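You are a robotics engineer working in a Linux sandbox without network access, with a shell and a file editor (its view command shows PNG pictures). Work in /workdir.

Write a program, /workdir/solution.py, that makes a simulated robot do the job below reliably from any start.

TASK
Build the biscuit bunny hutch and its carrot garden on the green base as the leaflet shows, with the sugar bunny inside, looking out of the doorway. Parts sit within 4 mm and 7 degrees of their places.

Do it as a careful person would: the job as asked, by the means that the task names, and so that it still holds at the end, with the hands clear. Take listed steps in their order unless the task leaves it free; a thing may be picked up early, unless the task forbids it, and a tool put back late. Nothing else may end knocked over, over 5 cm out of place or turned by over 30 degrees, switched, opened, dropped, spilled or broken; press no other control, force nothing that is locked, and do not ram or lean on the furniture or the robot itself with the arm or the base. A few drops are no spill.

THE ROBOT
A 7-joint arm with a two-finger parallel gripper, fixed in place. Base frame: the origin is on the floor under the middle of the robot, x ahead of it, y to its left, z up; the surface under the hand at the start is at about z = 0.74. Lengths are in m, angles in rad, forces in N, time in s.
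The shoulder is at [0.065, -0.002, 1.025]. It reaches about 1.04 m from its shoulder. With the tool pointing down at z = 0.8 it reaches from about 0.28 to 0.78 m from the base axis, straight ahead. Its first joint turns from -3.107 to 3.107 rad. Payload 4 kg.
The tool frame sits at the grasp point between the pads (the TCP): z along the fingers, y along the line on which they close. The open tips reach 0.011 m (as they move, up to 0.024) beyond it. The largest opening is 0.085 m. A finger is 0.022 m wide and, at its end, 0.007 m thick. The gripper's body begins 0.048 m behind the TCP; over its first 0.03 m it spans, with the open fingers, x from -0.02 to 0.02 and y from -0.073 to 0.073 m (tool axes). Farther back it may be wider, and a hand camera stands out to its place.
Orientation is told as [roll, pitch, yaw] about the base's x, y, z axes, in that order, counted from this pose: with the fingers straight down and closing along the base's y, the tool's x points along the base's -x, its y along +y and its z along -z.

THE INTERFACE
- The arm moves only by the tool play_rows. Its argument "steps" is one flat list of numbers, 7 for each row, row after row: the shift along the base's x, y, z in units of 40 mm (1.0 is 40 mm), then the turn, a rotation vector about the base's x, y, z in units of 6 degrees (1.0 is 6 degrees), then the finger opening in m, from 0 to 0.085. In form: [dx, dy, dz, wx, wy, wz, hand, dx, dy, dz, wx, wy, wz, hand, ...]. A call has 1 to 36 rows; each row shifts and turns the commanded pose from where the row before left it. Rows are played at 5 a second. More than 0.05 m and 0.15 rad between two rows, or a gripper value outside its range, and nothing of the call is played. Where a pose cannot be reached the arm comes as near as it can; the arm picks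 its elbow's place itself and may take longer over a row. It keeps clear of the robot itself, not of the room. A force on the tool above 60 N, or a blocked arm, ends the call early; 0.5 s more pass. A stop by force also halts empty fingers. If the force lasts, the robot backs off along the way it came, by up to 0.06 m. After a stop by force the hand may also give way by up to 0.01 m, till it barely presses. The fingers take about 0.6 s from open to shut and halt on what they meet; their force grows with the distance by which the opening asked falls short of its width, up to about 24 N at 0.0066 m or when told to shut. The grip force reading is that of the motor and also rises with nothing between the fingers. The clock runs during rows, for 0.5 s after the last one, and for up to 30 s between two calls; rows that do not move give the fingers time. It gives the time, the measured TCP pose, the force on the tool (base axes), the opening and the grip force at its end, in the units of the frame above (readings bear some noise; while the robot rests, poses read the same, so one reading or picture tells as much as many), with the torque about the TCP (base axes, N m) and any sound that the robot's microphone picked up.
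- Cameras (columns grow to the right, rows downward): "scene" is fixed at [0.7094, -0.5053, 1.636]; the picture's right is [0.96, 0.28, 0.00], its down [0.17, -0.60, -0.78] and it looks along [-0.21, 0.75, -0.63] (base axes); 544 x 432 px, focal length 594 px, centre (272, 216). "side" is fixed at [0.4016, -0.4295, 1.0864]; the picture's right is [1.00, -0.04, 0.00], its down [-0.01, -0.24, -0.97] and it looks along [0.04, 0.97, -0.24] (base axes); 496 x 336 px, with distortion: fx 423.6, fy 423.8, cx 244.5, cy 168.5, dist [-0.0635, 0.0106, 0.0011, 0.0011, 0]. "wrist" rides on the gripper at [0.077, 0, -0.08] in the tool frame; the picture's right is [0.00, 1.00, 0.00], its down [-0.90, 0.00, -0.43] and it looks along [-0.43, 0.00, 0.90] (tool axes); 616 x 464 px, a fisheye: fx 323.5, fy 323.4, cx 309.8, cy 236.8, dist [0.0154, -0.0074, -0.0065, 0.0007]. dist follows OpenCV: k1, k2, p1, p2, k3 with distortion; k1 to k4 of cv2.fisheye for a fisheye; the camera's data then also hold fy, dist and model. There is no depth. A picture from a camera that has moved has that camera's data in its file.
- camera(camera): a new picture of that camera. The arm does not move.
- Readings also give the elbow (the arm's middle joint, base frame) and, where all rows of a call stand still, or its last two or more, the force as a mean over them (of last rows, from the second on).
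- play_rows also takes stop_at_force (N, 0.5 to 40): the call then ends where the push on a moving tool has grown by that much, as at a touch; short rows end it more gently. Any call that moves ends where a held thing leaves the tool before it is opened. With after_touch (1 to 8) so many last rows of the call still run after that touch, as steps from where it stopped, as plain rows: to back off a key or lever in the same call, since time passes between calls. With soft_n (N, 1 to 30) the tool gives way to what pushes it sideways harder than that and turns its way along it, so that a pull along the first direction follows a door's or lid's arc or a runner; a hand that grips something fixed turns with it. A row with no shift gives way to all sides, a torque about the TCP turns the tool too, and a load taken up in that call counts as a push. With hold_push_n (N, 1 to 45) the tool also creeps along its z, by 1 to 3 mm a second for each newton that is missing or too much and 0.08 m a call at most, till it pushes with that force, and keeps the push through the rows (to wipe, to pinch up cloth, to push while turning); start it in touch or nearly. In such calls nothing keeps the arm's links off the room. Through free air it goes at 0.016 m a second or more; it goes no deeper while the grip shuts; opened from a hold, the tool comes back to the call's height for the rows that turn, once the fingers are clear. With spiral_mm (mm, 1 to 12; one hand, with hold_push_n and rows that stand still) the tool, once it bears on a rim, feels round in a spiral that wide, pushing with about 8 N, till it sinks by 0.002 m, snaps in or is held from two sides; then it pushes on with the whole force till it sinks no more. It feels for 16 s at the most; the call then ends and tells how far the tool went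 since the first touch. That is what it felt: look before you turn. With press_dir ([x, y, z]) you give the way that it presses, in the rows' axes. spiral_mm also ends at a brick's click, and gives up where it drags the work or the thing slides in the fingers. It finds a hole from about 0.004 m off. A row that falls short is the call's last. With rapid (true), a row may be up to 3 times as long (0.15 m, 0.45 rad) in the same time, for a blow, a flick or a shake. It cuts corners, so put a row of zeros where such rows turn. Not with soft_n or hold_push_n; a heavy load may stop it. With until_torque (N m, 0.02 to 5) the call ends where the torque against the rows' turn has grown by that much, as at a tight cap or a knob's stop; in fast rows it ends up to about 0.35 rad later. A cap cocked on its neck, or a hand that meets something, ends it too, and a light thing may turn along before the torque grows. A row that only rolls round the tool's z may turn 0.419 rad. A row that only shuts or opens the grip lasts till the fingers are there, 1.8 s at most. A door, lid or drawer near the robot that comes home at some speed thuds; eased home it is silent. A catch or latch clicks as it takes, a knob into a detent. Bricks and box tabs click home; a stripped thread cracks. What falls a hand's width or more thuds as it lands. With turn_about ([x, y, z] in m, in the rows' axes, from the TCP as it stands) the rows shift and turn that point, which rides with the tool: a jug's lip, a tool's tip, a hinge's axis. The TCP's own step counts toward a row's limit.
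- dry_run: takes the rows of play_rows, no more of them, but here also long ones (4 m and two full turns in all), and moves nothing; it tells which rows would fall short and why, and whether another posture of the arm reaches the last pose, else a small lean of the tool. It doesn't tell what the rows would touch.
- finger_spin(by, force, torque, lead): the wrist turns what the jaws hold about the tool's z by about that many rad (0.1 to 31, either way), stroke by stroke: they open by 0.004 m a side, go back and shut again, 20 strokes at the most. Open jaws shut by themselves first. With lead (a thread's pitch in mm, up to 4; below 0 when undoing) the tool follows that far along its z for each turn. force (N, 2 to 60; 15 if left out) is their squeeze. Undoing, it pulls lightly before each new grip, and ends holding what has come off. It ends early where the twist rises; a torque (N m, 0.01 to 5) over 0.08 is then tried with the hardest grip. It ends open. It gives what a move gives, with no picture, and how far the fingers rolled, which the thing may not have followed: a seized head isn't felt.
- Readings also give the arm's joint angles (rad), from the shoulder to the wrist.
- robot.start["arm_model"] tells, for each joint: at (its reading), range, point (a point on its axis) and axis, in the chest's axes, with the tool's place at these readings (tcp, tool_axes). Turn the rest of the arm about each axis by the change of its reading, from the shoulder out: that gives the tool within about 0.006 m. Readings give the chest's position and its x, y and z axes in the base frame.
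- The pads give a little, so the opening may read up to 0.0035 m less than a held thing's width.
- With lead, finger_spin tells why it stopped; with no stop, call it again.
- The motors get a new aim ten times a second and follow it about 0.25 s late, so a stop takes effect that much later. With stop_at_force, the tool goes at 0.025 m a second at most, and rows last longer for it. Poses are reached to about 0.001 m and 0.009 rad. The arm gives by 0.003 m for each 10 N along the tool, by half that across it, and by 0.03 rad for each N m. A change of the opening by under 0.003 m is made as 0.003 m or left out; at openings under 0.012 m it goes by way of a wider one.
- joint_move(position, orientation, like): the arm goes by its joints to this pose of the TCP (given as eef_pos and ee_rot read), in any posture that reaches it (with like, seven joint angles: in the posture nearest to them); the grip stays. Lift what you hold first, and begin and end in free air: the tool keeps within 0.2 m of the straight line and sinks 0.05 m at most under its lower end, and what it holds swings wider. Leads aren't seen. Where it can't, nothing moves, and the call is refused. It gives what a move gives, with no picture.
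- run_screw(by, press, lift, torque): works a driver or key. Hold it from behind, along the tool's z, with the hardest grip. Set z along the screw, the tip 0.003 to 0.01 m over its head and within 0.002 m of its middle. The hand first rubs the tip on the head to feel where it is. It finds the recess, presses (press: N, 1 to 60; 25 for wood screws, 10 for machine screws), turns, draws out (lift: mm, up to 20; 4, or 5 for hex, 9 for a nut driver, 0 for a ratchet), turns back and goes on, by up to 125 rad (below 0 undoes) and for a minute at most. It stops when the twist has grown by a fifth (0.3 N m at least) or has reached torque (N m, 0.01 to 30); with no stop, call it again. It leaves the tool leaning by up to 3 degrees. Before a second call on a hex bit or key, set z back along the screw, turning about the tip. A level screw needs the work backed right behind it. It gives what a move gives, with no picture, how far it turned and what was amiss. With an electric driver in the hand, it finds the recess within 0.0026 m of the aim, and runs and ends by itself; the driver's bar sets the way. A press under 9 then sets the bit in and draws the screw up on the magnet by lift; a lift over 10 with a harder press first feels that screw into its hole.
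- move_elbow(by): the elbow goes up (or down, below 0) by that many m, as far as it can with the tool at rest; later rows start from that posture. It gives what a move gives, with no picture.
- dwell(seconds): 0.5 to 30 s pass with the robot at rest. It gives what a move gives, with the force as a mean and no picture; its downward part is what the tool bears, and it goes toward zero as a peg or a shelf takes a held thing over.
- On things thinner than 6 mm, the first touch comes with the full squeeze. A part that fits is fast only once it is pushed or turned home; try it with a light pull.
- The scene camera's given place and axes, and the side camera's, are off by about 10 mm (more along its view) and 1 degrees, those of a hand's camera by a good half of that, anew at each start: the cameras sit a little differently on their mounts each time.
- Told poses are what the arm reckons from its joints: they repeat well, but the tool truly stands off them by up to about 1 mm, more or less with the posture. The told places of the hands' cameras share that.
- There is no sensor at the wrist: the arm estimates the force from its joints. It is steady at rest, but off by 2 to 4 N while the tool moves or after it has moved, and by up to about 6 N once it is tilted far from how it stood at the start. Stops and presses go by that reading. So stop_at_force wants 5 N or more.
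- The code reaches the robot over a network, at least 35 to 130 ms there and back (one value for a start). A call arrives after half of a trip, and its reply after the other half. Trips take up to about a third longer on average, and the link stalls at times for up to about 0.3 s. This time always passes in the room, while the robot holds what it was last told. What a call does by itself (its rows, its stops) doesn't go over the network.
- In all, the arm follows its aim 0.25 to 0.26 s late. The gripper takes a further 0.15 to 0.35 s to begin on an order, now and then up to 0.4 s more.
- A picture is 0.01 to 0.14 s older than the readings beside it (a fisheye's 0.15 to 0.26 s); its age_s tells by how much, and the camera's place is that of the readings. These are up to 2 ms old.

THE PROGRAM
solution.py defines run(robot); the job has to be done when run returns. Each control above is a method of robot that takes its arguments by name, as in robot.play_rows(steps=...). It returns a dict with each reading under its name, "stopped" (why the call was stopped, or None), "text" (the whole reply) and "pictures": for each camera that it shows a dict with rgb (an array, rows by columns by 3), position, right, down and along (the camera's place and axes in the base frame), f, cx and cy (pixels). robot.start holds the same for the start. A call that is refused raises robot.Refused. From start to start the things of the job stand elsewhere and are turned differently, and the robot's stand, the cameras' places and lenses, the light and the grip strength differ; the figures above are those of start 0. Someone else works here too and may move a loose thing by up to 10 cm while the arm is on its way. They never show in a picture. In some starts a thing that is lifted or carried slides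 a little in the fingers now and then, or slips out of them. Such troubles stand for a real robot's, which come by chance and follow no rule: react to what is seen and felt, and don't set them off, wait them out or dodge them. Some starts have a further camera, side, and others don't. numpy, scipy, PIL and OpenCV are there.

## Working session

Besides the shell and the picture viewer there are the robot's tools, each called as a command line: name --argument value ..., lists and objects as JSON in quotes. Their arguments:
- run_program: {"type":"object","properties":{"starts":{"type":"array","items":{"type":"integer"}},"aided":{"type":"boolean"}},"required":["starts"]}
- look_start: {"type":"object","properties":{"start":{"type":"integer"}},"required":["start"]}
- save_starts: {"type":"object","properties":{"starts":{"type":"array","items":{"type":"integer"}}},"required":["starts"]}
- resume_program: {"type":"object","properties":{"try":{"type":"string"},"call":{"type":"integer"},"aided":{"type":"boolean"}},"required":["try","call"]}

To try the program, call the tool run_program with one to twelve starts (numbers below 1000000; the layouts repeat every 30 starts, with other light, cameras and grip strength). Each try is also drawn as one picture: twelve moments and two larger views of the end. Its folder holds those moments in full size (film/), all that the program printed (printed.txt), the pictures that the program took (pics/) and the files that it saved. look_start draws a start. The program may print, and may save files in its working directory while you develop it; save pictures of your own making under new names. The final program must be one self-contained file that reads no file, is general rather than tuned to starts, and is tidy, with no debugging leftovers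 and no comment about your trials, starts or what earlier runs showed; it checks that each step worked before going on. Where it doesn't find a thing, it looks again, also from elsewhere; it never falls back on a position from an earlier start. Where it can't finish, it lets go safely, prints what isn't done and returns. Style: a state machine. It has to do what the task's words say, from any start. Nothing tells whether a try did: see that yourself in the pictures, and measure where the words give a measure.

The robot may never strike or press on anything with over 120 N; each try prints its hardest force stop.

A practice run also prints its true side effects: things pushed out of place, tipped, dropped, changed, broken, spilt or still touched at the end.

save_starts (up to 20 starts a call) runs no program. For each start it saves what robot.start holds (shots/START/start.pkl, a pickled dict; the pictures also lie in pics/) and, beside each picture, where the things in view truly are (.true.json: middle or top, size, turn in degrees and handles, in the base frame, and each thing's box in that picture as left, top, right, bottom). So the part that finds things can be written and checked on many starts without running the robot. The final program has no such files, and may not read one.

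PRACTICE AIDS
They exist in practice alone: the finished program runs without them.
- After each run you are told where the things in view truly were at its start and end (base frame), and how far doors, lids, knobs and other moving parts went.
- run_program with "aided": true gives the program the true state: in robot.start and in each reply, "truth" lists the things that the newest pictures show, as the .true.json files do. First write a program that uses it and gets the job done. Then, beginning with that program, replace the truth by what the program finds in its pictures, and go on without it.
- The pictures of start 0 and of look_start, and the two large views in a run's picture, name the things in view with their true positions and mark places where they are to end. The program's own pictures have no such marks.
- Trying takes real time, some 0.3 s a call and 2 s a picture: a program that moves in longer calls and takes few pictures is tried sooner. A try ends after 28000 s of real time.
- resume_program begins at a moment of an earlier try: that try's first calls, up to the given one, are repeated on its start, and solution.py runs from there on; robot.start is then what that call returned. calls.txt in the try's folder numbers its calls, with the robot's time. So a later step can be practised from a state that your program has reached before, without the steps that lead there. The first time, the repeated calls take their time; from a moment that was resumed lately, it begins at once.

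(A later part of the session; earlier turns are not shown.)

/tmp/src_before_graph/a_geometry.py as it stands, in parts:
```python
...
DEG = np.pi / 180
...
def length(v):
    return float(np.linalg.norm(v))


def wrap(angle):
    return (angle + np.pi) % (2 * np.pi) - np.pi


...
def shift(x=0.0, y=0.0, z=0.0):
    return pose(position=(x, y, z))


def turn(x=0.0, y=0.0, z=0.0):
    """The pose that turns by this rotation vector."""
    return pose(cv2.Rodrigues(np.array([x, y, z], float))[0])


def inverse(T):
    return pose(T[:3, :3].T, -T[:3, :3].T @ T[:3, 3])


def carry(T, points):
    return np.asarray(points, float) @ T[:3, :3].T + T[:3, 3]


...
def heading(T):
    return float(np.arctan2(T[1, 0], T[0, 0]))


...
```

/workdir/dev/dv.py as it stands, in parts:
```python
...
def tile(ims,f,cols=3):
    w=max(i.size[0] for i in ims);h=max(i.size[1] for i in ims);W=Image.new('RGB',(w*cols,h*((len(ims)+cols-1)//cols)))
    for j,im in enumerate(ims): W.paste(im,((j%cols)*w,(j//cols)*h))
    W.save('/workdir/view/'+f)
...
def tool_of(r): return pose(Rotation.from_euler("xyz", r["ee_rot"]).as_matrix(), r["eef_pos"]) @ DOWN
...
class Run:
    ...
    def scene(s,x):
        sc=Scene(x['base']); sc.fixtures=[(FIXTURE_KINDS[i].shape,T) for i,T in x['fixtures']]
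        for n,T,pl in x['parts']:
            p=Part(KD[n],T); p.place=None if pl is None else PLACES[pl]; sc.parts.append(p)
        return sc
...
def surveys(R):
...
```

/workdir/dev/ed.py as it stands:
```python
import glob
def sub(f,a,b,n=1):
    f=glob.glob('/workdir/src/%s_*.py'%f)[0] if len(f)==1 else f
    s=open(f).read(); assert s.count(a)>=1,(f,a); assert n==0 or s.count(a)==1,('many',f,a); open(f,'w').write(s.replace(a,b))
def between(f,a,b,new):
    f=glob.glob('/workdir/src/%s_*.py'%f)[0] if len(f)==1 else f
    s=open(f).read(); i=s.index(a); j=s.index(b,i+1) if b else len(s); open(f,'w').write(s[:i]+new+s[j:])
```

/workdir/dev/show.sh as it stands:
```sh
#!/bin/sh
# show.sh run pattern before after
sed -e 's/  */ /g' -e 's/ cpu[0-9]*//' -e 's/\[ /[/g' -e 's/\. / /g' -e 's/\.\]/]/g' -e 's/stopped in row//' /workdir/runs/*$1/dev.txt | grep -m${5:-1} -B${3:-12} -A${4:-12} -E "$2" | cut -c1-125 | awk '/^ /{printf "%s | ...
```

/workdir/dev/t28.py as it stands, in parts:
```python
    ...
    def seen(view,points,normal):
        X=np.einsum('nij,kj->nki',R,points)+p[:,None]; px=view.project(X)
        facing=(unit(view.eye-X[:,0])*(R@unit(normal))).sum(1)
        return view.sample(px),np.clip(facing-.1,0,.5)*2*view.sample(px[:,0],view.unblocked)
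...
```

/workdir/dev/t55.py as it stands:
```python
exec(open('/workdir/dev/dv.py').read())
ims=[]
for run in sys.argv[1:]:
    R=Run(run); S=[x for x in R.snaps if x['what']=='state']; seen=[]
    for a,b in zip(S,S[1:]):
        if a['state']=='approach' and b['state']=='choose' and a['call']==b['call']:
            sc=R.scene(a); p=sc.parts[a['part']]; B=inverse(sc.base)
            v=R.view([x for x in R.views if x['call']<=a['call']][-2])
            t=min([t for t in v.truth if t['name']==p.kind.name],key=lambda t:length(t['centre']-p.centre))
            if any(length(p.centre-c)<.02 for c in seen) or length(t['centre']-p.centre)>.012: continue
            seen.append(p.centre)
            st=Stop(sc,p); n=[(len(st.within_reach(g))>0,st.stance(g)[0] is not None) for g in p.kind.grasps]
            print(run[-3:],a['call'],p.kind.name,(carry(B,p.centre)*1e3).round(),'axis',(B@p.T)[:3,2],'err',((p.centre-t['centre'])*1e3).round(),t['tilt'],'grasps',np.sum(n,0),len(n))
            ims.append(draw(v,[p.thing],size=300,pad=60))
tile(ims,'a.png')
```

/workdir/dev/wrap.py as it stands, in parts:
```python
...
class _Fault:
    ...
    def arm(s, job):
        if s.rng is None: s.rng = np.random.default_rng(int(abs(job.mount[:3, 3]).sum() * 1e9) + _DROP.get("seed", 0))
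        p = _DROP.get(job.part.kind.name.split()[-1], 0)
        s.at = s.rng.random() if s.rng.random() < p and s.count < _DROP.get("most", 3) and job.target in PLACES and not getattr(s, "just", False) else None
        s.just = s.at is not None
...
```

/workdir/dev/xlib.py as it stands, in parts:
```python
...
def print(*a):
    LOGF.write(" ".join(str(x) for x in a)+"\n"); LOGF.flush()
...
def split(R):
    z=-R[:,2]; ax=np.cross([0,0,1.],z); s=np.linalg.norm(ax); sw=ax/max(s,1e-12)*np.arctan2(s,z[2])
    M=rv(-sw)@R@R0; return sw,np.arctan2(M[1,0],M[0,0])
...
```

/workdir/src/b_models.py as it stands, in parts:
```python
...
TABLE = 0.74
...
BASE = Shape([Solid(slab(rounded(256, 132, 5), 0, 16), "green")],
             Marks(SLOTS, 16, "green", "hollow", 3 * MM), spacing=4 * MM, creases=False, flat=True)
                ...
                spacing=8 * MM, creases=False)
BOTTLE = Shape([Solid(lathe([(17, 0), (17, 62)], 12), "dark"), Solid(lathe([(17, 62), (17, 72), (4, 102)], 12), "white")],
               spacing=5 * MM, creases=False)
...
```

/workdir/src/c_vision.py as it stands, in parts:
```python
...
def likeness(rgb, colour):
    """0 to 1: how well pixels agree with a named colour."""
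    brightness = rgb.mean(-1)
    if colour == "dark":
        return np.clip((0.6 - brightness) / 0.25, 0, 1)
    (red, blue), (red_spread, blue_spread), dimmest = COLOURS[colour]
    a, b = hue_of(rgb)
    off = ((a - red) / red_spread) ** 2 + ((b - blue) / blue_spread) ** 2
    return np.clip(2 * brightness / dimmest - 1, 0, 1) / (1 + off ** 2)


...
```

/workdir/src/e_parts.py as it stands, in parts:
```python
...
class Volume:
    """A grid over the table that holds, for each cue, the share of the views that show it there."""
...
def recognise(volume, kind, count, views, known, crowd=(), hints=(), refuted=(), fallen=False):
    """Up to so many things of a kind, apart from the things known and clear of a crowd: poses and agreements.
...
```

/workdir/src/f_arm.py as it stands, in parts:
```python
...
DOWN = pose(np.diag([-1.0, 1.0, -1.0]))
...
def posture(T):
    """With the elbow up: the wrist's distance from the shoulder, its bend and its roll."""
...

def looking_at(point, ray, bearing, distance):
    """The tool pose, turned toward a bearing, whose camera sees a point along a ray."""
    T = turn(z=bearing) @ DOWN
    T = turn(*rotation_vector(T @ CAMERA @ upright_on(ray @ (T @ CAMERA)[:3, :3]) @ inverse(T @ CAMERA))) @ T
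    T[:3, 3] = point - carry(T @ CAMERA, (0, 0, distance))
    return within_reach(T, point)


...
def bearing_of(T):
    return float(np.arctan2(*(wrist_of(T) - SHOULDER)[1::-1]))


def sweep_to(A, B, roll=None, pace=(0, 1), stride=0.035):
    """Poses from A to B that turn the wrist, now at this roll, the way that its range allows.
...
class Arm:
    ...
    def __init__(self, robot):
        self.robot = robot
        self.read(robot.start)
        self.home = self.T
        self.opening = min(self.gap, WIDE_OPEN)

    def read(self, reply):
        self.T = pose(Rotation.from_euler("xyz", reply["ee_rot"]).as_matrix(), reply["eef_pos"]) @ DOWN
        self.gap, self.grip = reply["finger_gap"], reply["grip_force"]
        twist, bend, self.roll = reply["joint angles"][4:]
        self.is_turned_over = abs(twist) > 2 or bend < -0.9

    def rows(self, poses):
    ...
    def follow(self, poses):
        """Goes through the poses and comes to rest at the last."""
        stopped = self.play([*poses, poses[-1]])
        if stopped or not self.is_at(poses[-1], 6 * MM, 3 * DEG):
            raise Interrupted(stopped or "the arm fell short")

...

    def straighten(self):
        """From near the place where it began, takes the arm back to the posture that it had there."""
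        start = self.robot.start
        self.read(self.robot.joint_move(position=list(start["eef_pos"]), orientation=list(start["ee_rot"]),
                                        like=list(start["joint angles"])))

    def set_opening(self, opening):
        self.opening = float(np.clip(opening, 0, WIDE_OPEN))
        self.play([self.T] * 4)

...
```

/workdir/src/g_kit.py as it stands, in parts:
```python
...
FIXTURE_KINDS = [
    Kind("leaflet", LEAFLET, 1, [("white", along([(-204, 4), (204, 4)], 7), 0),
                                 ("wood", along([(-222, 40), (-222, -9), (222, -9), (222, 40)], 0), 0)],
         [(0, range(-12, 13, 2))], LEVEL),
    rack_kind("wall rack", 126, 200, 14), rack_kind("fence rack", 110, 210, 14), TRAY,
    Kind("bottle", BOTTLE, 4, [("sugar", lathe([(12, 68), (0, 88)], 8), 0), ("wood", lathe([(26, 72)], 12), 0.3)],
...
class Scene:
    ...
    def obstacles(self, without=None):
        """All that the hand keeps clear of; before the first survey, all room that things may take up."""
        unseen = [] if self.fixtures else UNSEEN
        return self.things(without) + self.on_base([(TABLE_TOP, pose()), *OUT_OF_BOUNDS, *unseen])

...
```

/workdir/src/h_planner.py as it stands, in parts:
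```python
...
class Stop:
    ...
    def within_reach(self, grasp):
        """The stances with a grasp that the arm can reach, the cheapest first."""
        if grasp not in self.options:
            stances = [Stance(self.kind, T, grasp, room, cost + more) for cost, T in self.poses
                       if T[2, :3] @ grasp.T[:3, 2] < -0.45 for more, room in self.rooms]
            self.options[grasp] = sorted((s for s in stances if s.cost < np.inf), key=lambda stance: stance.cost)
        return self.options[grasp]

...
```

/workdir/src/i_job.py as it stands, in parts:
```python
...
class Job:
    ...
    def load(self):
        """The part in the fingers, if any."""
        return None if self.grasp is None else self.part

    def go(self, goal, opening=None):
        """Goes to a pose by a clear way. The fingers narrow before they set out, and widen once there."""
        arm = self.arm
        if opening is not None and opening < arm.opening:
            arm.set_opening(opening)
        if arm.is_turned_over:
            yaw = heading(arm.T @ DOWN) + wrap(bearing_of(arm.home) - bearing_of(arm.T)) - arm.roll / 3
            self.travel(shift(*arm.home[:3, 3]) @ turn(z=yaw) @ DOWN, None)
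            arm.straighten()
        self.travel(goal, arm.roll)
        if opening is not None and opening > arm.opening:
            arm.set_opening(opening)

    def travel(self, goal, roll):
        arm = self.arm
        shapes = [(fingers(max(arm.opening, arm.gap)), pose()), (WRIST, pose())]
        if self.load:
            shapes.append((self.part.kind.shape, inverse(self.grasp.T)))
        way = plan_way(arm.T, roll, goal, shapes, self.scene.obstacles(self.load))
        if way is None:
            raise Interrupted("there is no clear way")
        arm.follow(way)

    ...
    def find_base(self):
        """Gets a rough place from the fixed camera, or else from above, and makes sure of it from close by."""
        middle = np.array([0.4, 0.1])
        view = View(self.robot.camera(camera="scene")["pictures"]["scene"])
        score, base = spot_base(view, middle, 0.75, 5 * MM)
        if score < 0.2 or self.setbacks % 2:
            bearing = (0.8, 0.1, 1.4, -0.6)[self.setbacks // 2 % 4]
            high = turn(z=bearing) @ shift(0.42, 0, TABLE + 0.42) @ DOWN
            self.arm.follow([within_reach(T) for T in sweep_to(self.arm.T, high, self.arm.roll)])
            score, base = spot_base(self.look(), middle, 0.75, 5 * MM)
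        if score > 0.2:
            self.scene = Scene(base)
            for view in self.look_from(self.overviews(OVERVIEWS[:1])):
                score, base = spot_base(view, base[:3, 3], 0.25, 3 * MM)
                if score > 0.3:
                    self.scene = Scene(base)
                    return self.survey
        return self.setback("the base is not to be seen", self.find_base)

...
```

```bash
cd /workdir && python - <<'E'
exec(open('dev/ed.py').read())
sub('f','''        self.read(robot.start)
        self.home = self.T
''','''        self.read(robot.start)
''')
sub('f','''        twist, bend, self.roll = reply["joint angles"][4:]
        self.is_turned_over = abs(twist) > 2 or bend < -0.9
''','''        waist, _, _, _, twist, bend, self.roll = reply["joint angles"]
        self.is_contorted = abs(waist - bearing_of(self.T)) > 1.6 or abs(twist) > 2 or bend < -0.9
''')
between('f','    def straighten(self):','    def set_opening','''    def straighten(self, T):
        """Goes by the joints to an upright pose in free air, and comes there with the elbow up."""
        angles = Rotation.from_matrix((T @ DOWN)[:3, :3]).as_euler("xyz")
        self.read(self.robot.joint_move(position=T[:3, 3].tolist(), orientation=angles.tolist(),
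                                        like=[bearing_of(T), 0.2, 0.0, 1.3, 0.0, 1.6, float(posture(T)[2])]))

''')
sub('f','''def looking_at(''','''def lookout(bearing):
    """A pose high over the table."""
    return turn(z=bearing) @ shift(0.44, 0, TABLE + 0.4) @ turn(z=-60 * DEG) @ DOWN


def looking_at(''')
sub('i','''        if arm.is_turned_over:
            yaw = heading(arm.T @ DOWN) + wrap(bearing_of(arm.home) - bearing_of(arm.T)) - arm.roll / 3
            self.travel(shift(*arm.home[:3, 3]) @ turn(z=yaw) @ DOWN, None)
            arm.straighten()
''','''        if arm.is_contorted:
            high = lookout(bearing_of(arm.T))
            self.travel(shift(*high[:3, 3]) @ turn(z=heading(arm.T @ DOWN) - arm.roll / 3) @ DOWN, None)
            arm.straighten(high)
''')
sub('i','shapes, self.scene.obstacles(self.load))','shapes, self.scene.obstacles(self.load) if self.scene else [])')
sub('i','''            bearing = (0.8, 0.1, 1.4, -0.6)[self.setbacks // 2 % 4]
            high = turn(z=bearing) @ shift(0.42, 0, TABLE + 0.42) @ DOWN
            self.arm.follow([within_reach(T) for T in sweep_to(self.arm.T, high, self.arm.roll)])
''','''            self.go(lookout((1.1, 0.4, 1.7, -0.3)[self.setbacks // 2 % 4]))
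''')
E
python - <<'E'
exec(open('/workdir/dev/dv.py').read())
print(posture(lookout(.5)))
w=[]
for f in sorted(glob.glob('runs/02*/calls.pkl')):
    L=pickle.load(open(f,'rb')); d=[abs(r['joint angles'][0]-bearing_of(tool_of(r))) for n,kw,r in L['calls'] if isinstance(r,dict) and 'joint angles' in r]
    w.append('%s:%.1f/%.1f'%(f.split('start')[1][:3],max(d),max(d[30:])))
print(' '.join(w))
E
for a in "022_start243 out.of.reach 10 8" "022_start246 stuck 12 3" "022_start252 met.something 14 6" "022_start252 has.moved 14 3"; do dev/show.sh $a | cut -c1-330; done
```

```text
(0.5753815175448272, np.float64(1.6035989216832751), np.float64(2.0202678459561962))
213:0.8/0.8 214:0.6/0.5 215:0.8/0.8 216:0.7/0.7 218:0.8/0.8 220:0.8/0.8 221:0.7/0.7 222:0.7/0.7 223:0.8/0.8 224:0.7/0.7 225:0.6/0.6 227:0.7/0.7 230:0.6/0.6 231:0.7/0.7 232:0.7/0.7 233:0.8/0.8 234:0.7/0.7 235:0.7/0.7 236:0.7/0.7 237:0.6/0.6 238:0.4/0.4 239:0.7/0.7 240:0.7/0.7 241:0.7/0.7 242:2.7/2.7 243:0.8/0.8 244:0.8/0.8 245:0.6/0.6 246:0.7/0.7 247:0.6/0.6 248:0.9/0.9 249:0.7/0.7 250:2.4/0.7 251:0.7/0.6 252:0.7/0.7 253:0.7/0.5
 fit t wall 0.41 0.41 [0.3 1.2 0.5 -0.3 0.2 0.6] err [0 1 -1] y1 t0/0  |
check [158] t344: fit t wall 0.41 0.41 [-0.2 0 -0.2 0.2 -1 -0.5] err [-1 0 -1] y0 t1/0  | off a side wall [-1.3 -0.3 0.3 0.8] |
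choose [159] t344:
locate biscuit wall [159] t344: fit t wall 0.33 0.31 [0.2 -1.4 0.7 0 -0.6 -2.4] err [-2 -1 -1] y85 t90/90  |
approach [166] t361: plan 6.4+2.1 to a free spot slant 50/35 lean 0.0/0.0 open 72 roll -2.8/-2.8 | fit t wall 0.50 0.49 [0.1 -2.3 0.1 0.4 0 -5.3] err [0 0 -1] y-84 t90/90  | SETBACK the part is out of reach |
recover [170] t375:
survey [171] t378: base 0.72 17884 [0.6 -0.1 -0.1 0 0 0 ] | stock fix 11113 able:1 able: wall:1 ence:1,1,1 roof:1,1 roll:1 rrot:1,1,1,0 unny: door [0.58, 1.0] | fit gable 0.46 0.46 [0.6 0.7 -0.4 0.4 -0.5 -0.1] err [0 0 -1] y-0 t0/0  | off the window gable [-0.7 1.3 0.4 0.3] | fit bunny 0.44 0.38 [0.3 0 -0.4 -0.4 -0.7 0 ] err [1 

 gap 25.2 grip 6.4 |
carry_over [103] t229:
put [105] t238: put False [-0.5 0.4 -0.3] |
release [107] t241: SETBACK the sugar bunny is not yet in its place |
choose [110] t246:
locate sugar bunny [110] t246: fit bunny 0.60 0.66 [-1 -1.5 2.7 -9.5 1.7 0.8] err [1 0 -1] y0 t100/100 face 3.4 |
approach [118] t265: plan 1.6+0.9 to a free spot slant 60/40 lean 0.0/0.0 open 39 roll 2.2/-0.7 | fit bunny 0.61 0.62 [0 0.2 0.2 0.2 0.1 -0.5] err [1 -1 -1] y0 t100/100 face 5.5 |
pick [121] t275: stop  7: the force on the tool changed by as much a | SETBACK the fingers met something |
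locate sugar bunny [126] t281: fit bunny 0.59 0.66 [0.1 -0.2 -0.3 0 -0.3 -0.1] err [1 0 -1] y0 t100/100 face 3.3 |
approach [135] t307: plan 1.6+0.9 to a free spot slant 60/40 lean 0.0/0.0 open 39 roll 2.2/-0.7 | fit bunny 0.62 0.66 [0 0.1 0.1 0.1 0.2 -0.1] err [1 -1 -1] y0 t99/100 face 5.4 |
pick [138] t318:
 fit t wall 0.45 0.47 [-0.4 0.4 -0.1 0.3 0.2 0 ] err [0 0 -1] y0 t91/90  |
pick [346] t754: gap 56.8 grip 11.8 |
carry_over [355] t766:
put [356] t771: put False [-0.5 1.4 0.1] |
release [360] t776: SETBACK the biscuit wall is not yet in its place |
choose [363] t781:
locate biscuit wall [363] t781: fit t wall 0.39 0.34 [-0.7 0.4 0 0.4 0.3 -0.1] err [0 0 -1] y0 t90/90  |
approach [370] t801: plan 0.8+1.3 to a spare slot slant 40/50 lean 0.0/0.0 open 70 roll -0.7/-2.1 | fit t wall 0.31 0.02 [0 0 0 0.1 0 0 ] err [0 0 -1] y0 t90/90  | SETBACK the biscuit wall has moved |
survey [373] t806: base 0.72 18105 [0.1 -0.1 0 0 0 0.1] | stock fix 11111 able:1 able: wall:2 ence:1,1,1 roof:1,1 roll:1 rrot:1,1,1,1 unny: door [0.5, 1.0] |
```

```bash
cd /workdir && python dev/t55.py 022_start243 022_start246 022_start247
```

```text
243 205 biscuit wall [-264. -207.   30.] axis [-1.    0.03  0.  ] err [ 0.  0. -1.] 90 grasps [6 0] 100
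246 176 biscuit wall [-257. -143.   29.] axis [-0.97 -0.24 -0.01] err [ 0. -0. -0.] 90 grasps [18  0] 100
247 544 marzipan carrot [281. -35.  22.] axis [-0.96  0.27  0.01] err [-0. -0.  0.] 90 grasps [82  0] 117
```

View /workdir/view/a.png

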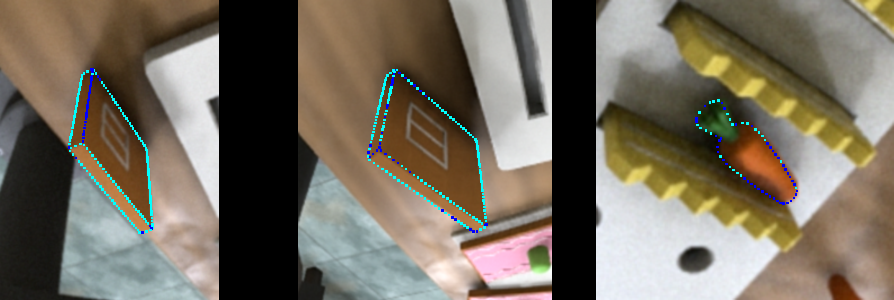

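```bash
cd /workdir && python - <<'E'
exec(open('/workdir/dev/dv.py').read())
out={}
for d in sorted(glob.glob('runs/02*'))+sorted(glob.glob('runs/019*')):
    L=pickle.load(open(d+'/calls.pkl','rb')); S=[x for x in L['snaps'] if x['fixtures']]
    if S: x=S[0]; out.setdefault(int(d.split('start')[1])%30,[]).append(' '.join('%d,%d'%tuple((inverse(x['base'])@T)[:2,3]*1e3) for i,T in sorted(x['fixtures'],key=lambda e:(inverse(x['base'])@e[1])[0,3]) if i==4))
print(' | '.join('%d: %s'%(k,v[0]) for k,v in sorted(out.items())))
R=Run('022_start252')
for x in R.snaps:
    if x['what']=='state' and x['state']=='choose' and x['fixtures']: s=' '.join('%d,%d'%tuple((inverse(x['base'])@T)[:2,3]*1e3) for i,T in x['fixtures'] if i==4); print(x['call'],s) if s!=globals().get('last') else 0; last=s
S=[x for x in R.snaps if x['what']=='state' and x['state'] in('pick','put')]
for x in S: print(x['call'],x['state'],(carry(inverse(x['base']),x['tool'][:3,3])*1e3).round(),(inverse(x['base'])@x['tool'])[:3,2].round(1),end='; ') if 100<x['call']<150 or x['call']>340 else 0
fs=sorted(glob.glob(R.dir+'/film/*')); print(len(fs),fs[:3])
tile([Image.open(fs[i]).resize((408,324)) for i in (0,2,3)],'a.png',3)
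E
```

```text
0: 441,-93 443,25 522,16 | 1: 439,-93 443,26 | 2: 440,-93 443,25 513,13 | 3: 440,-93 443,25 | 4: 438,24 441,-94 522,16 | 5: 462,42 465,-76 | 6: 421,-121 432,-3 509,-19 | 7: 464,-80 467,38 | 8: 437,24 444,-93 | 9: 447,-99 448,21 | 10: 423,47 429,-69 503,42 509,-85 | 11: 460,55 467,-62 | 12: 465,26 466,-94 | 13: 443,25 443,-92 | 14: 442,-93 443,26 | 15: 453,38 455,-79 | 16: 442,34 444,-85 522,24 | 17: 443,25 444,-92 | 20: 443,26 443,-92 | 21: 424,60 432,-58 503,55 | 22: 442,50 449,-66 521,46 | 23: 457,43 460,-74 | 24: 449,-73 | 25: 464,-109 466,10 | 26: 431,-56 501,57 | 27: 451,55 457,-62 | 28: 456,-93 462,24 | 29: 456,-97 456,20
30 466,26 463,-93
85 465,26
234 465,25
260 466,26
284 465,27
402 465,26
597 465,25
636 465,27
675 465,26
105 put [ 410. -101.   52.] [ 0.  0. -1.]; 121 pick [ 457. -142.   50.] [-0.6  0.6 -0.5]; 138 pick [ 457. -141.   51.] [-0.6  0.6 -0.5]; 346 pick [-65. -66.  81.] [ 0. -0. -1.]; 356 put [ 405. -201.   36.] [ 0.  0. -1.]; 12 ['/workdir/runs/022_start252/film/00_0s.png', '/workdir/runs/022_start252/film/01_31s.png', '/workdir/runs/022_start252/film/02_99s.png']
```

View /workdir/view/a.png

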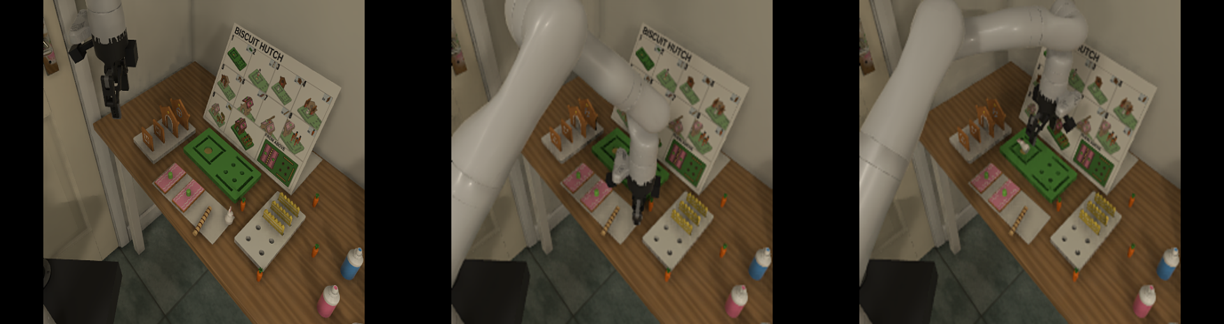

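```bash
cd /workdir && cat > dev/t66.py <<'E'
exec(open('/workdir/dev/dv.py').read())
def one(job):
    run,i=job; R=Run(run); S=surveys(R)
    if i>=len(S): return ''
    views,after=S[i]; sc=R.scene(after); vol=Volume(sc.base,(.33,-.28),(.6,.25),views); K=FIXTURE_KINDS[4]
    known=[(BASE,sc.base)]+[f for f in sc.fixtures if f[0] is not BOTTLE]
    recognise(vol,K,4,views,known); out=[];seen=[]
    for a,T,s in recognise.log:
        c=carry(inverse(sc.base),T[:3,3])*1e3
        if all(length(c-o)>25 for o in seen): seen.append(c); out.append('%d,%d:%.2f/%.2f'%(*c[:2],s,a))
    return '%s:%d '%(run[-3:],i)+' '.join(out)
if __name__=='__main__':
    from multiprocessing import Pool
    jobs=[(a.split(':')[0],int(i)) for a in sys.argv[1:] for i in a.split(':')[1].split(',')]
    with Pool(2) as P: print('\n'.join(filter(None,P.map(one,jobs,1))))
E
export OMP_NUM_THREADS=1; A="022_start252:0,1,2 021_start234:0 021_start236:0 022_start243:0,3 022_start246:0 022_start247:0 022_start248:0"; python dev/t66.py $A
python - <<'E'
exec(open('dev/ed.py').read())
sub('c','''    if colour == "dark":
''','''    if colour == "any":
        return np.ones_like(brightness)
    if colour == "dark":
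''')
sub('b','''[(17, 0), (17, 62)], 12), "dark")''','''[(17, 0), (17, 62)], 12), "coloured")''')
sub('c','''    if colour == "any":
        return np.ones_like(brightness)
''','''    if colour == "coloured":
        return 1 - np.maximum(likeness(rgb, "wood"), likeness(rgb, "white"))
''')
E
python dev/t66.py $A
```

```text
252:0 466,26:0.32/0.27 462,-93:0.26/0.24 473,95:0.29/0.13
252:1 465,26:0.31/0.30 456,-83:0.24/0.15 473,95:0.26/0.12
252:2 465,27:0.34/0.27 539,22:0.20/0.19 476,99:0.31/0.10
234:0 527,36:0.28/0.30 449,-72:0.35/0.25 529,-93:0.24/0.30 446,45:0.37/0.21 452,109:0.31/0.09 473,87:0.24/0.09
236:0 501,57:0.27/0.30 511,-71:0.24/0.30 430,-56:0.35/0.24 422,62:0.38/0.22 433,127:0.31/0.11 428,101:0.24/0.11
243:0 443,26:0.36/0.26 523,16:0.28/0.28 523,-113:0.21/0.31 440,-93:0.29/0.27 464,94:0.32/0.09
243:3 523,-113:0.26/0.31 443,24:0.37/0.25 443,-92:0.33/0.25 523,16:0.24/0.27 450,94:0.33/0.12 472,79:0.24/0.09
246:0 431,-3:0.33/0.30 421,-122:0.32/0.29 509,-19:0.30/0.29 480,62:0.20/0.14 453,68:0.31/0.07
247:0 467,38:0.32/0.22 465,-80:0.27/0.23 470,101:0.30/0.13 444,25:0.22/0.11
248:0 443,-92:0.35/0.28 443,25:0.38/0.24 456,91:0.32/0.08 469,65:0.23/0.10
252:0 466,26:0.32/0.34 465,-94:0.26/0.34 483,95:0.29/0.06
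252:1 465,26:0.31/0.38 463,-87:0.24/0.21 475,96:0.26/0.05
252:2 544,18:0.20/0.41 465,27:0.34/0.34 478,99:0.31/0.06
234:0 528,35:0.28/0.40 448,-72:0.35/0.34 446,44:0.37/0.30 529,-93:0.24/0.33 459,110:0.31/0.08 472,87:0.24/0.07
236:0 503,56:0.27/0.39 430,-55:0.35/0.33 422,60:0.38/0.29 511,-71:0.24/0.32 434,129:0.31/0.09 428,104:0.24/0.05
243:0 443,25:0.36/0.36 524,14:0.28/0.39 441,-93:0.29/0.33 523,-113:0.21/0.33 463,94:0.32/0.06
243:3 443,24:0.37/0.34 524,14:0.23/0.40 443,-92:0.33/0.34 523,-113:0.26/0.33 452,93:0.33/0.07
246:0 431,-3:0.33/0.39 421,-122:0.32/0.38 510,-19:0.30/0.38 480,64:0.20/0.12 454,68:0.31/0.06
247:0 470,-80:0.27/0.36 467,36:0.32/0.31 472,101:0.30/0.07
248:0 442,23:0.38/0.37 443,-92:0.35/0.37 457,88:0.32/0.08
```

```bash
cd /workdir && sed -i 's/vol=Volume(sc.base,(.33,-.28),(.6,.25),views)/vol=Volume(sc.base,*WORK_AREA,views)/' dev/t66.py && export OMP_NUM_THREADS=1 && python dev/t66.py 021_start234:0 021_start236:0 022_start243:0 | cut -c1-250; sed -i 's/recognise(vol,K,4/recognise(vol,K,12/' dev/t66.py;  python dev/t66.py 021_start234:0 021_start236:0 022_start243:0 | cut -c1-200; dev/show.sh 022_start249 "FORCED biscuit wall" 0 14 | cut -c1-300; python dev/t58.py 022_start249:4,5 022_start252:5
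```

```text
234:0 448,-72:0.36/0.34 446,44:0.33/0.30 304,-48:0.33/0.07 459,111:0.32/0.07 -218,84:0.22/0.04 234,93:0.22/0.04
236:0 503,56:0.25/0.38 430,-55:0.35/0.33 422,60:0.37/0.29 438,128:0.31/0.09 302,-17:0.33/0.04 428,104:0.26/0.05 -237,82:0.24/0.05 208,111:0.24/0.02
243:0 443,25:0.35/0.36 441,-93:0.29/0.33 459,96:0.33/0.06 501,24:0.20/0.08 214,120:0.21/0.06 228,95:0.26/0.04 -218,86:0.21/0.03
234:0 448,-72:0.36/0.34 446,44:0.33/0.30 304,-48:0.33/0.07 459,111:0.32/0.07 -218,84:0.22/0.04 234,93:0.22/0.04
236:0 503,56:0.25/0.38 430,-55:0.35/0.33 422,60:0.37/0.29 438,128:0.31/0.09 302,-17:0.33/0.04 428,104:0.26/0.05 -237,82:0.24/0.05 208,111:0.24/0.02 -407,-183:0.21/0.03
243:0 443,25:0.35/0.36 441,-93:0.29/0.33 459,96:0.33/0.06 501,24:0.20/0.08 214,120:0.21/0.06 228,95:0.26/0.04 -218,86:0.21/0.03
 FORCED biscuit wall 30 | STOP 244 forced: the held thing left the tool | SETBACK forced: the held thing left the tool |
recover [244] t520:
survey [246] t524: base 0.76 23109 [0.1 -0.3 -0.6 0 0 0.2] | stock fix 11112 able:2 able: wall: ence:1,1,1 roof:1,1 roll:1 rrot:1,2,1,2 unny: door [0.54, 1.0] | SETBACK not all parts are to be seen |
survey [280] t587: base 0.76 23105 [0 0 0 0 0 0] | stock fix 11113 able:2 able: wall: ence:1,1,1 roof:1,1 roll:1 rrot:1,1,2,2 unny: door [0.29, 1.0] | SETBACK not all parts are to be seen |
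survey [313] t669: base 0.77 23079 [-0.1 -0.1 0.1 0 0 0 ] | stock fix 11112 able:2 able: wall: ence:1,1,1 roof:1,1 roll:1 rrot:1,2,1,2 unny: door [0.25, 1.0] |
249 4 346  MISSING t wall carrot e2 t57/58 (21s)
249 5 379  MISSING t wall carrot e2 t57/58 (16s)
252 5 480  t wall e2 t89/90 (8s)
```

```bash
cd /workdir && wc -l src/*.py && cat build.sh && ls dev runs | head -150
```

```text
   256 src/a_geometry.py
   113 src/b_models.py
   308 src/c_vision.py
    51 src/d_search.py
   401 src/e_parts.py
   189 src/f_arm.py
   321 src/g_kit.py
   273 src/h_planner.py
   427 src/i_job.py
  2339 total
#!/bin/sh
cd /workdir
if [ "$1" = final ]; then cat src/[a-y]_*.py | grep -v '#DEV$' > solution.py; else cat src/[a-y]_*.py dev/wrap.py | sed -e "s/^_LIMIT = 99/_LIMIT = ${1:-99}/" -e "s/^_DROP = {}/_DROP = dict(${2:-})/" > solution.py; fi
python -c "import ast;ast.parse(open('/workdir/solution.py').read())" && wc -l solution.py
dev:
cal007.pkl
calls.py
camlib.py
col.pkl
dv.py
ed.py
falls.pkl
hand.py
lay.py
models.py
ov.sh
rect.py
routes.pkl
sheet.py
show.sh
slides.py
slip.py
slips.py
stats.py
t1.py
t10.py
t11.py
t12.py
t13.py
t14.py
t15.py
t16.py
t17.py
t18.py
t19.py
t2.py
t20.py
t21.py
t22.py
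t23.py
t24.py
t25.py
t26.py
t27.py
t28.py
t3.py
t30.py
t31.py
t32.py
t33.py
t4.py
t40.py
t41.py
t5.py
t50.py
t51.py
t52.py
t53.py
t54.py
t55.py
t56.py
t57.py
t58.py
t59.py
t6.py
t60.py
t61.py
t62.py
t63.py
t64.py
t65.py
t66.py
t7.py
t8.py
t9.py
wrap.py
x1.py
x2.py
x3.py
x4.py
x5.py
x6.py
x7.py
xlib.py

runs:
003_start2
004_start2
005_start2
006_start3
007_start3
008_start0
008_start13
008_start7
008_start9
009_start14
009_start5
010_start22
010_start5
011_start100
011_start101
011_start102
011_start103
011_start104
011_start105
011_start106
011_start107
011_start108
011_start109
012_start4
013_start10
013_start11
013_start12
013_start13
013_start14
013_start5
014_start12
014_start13
015_start121
015_start123
015_start126
015_start128
015_start135
015_start136
015_start137
015_start138
015_start139
015_start142
015_start144
015_start146
016_start121
017_start121
018_start121
019_start0
019_start121
019_start123
019_start136
019_start142
019_start144
019_start2
019_start20
019_start21
019_start7
019_start9
020_start213
020_start214
020_start215
020_start216
020_start218
020_start220
020_start221
020_start222
020_start223
020_start224
```

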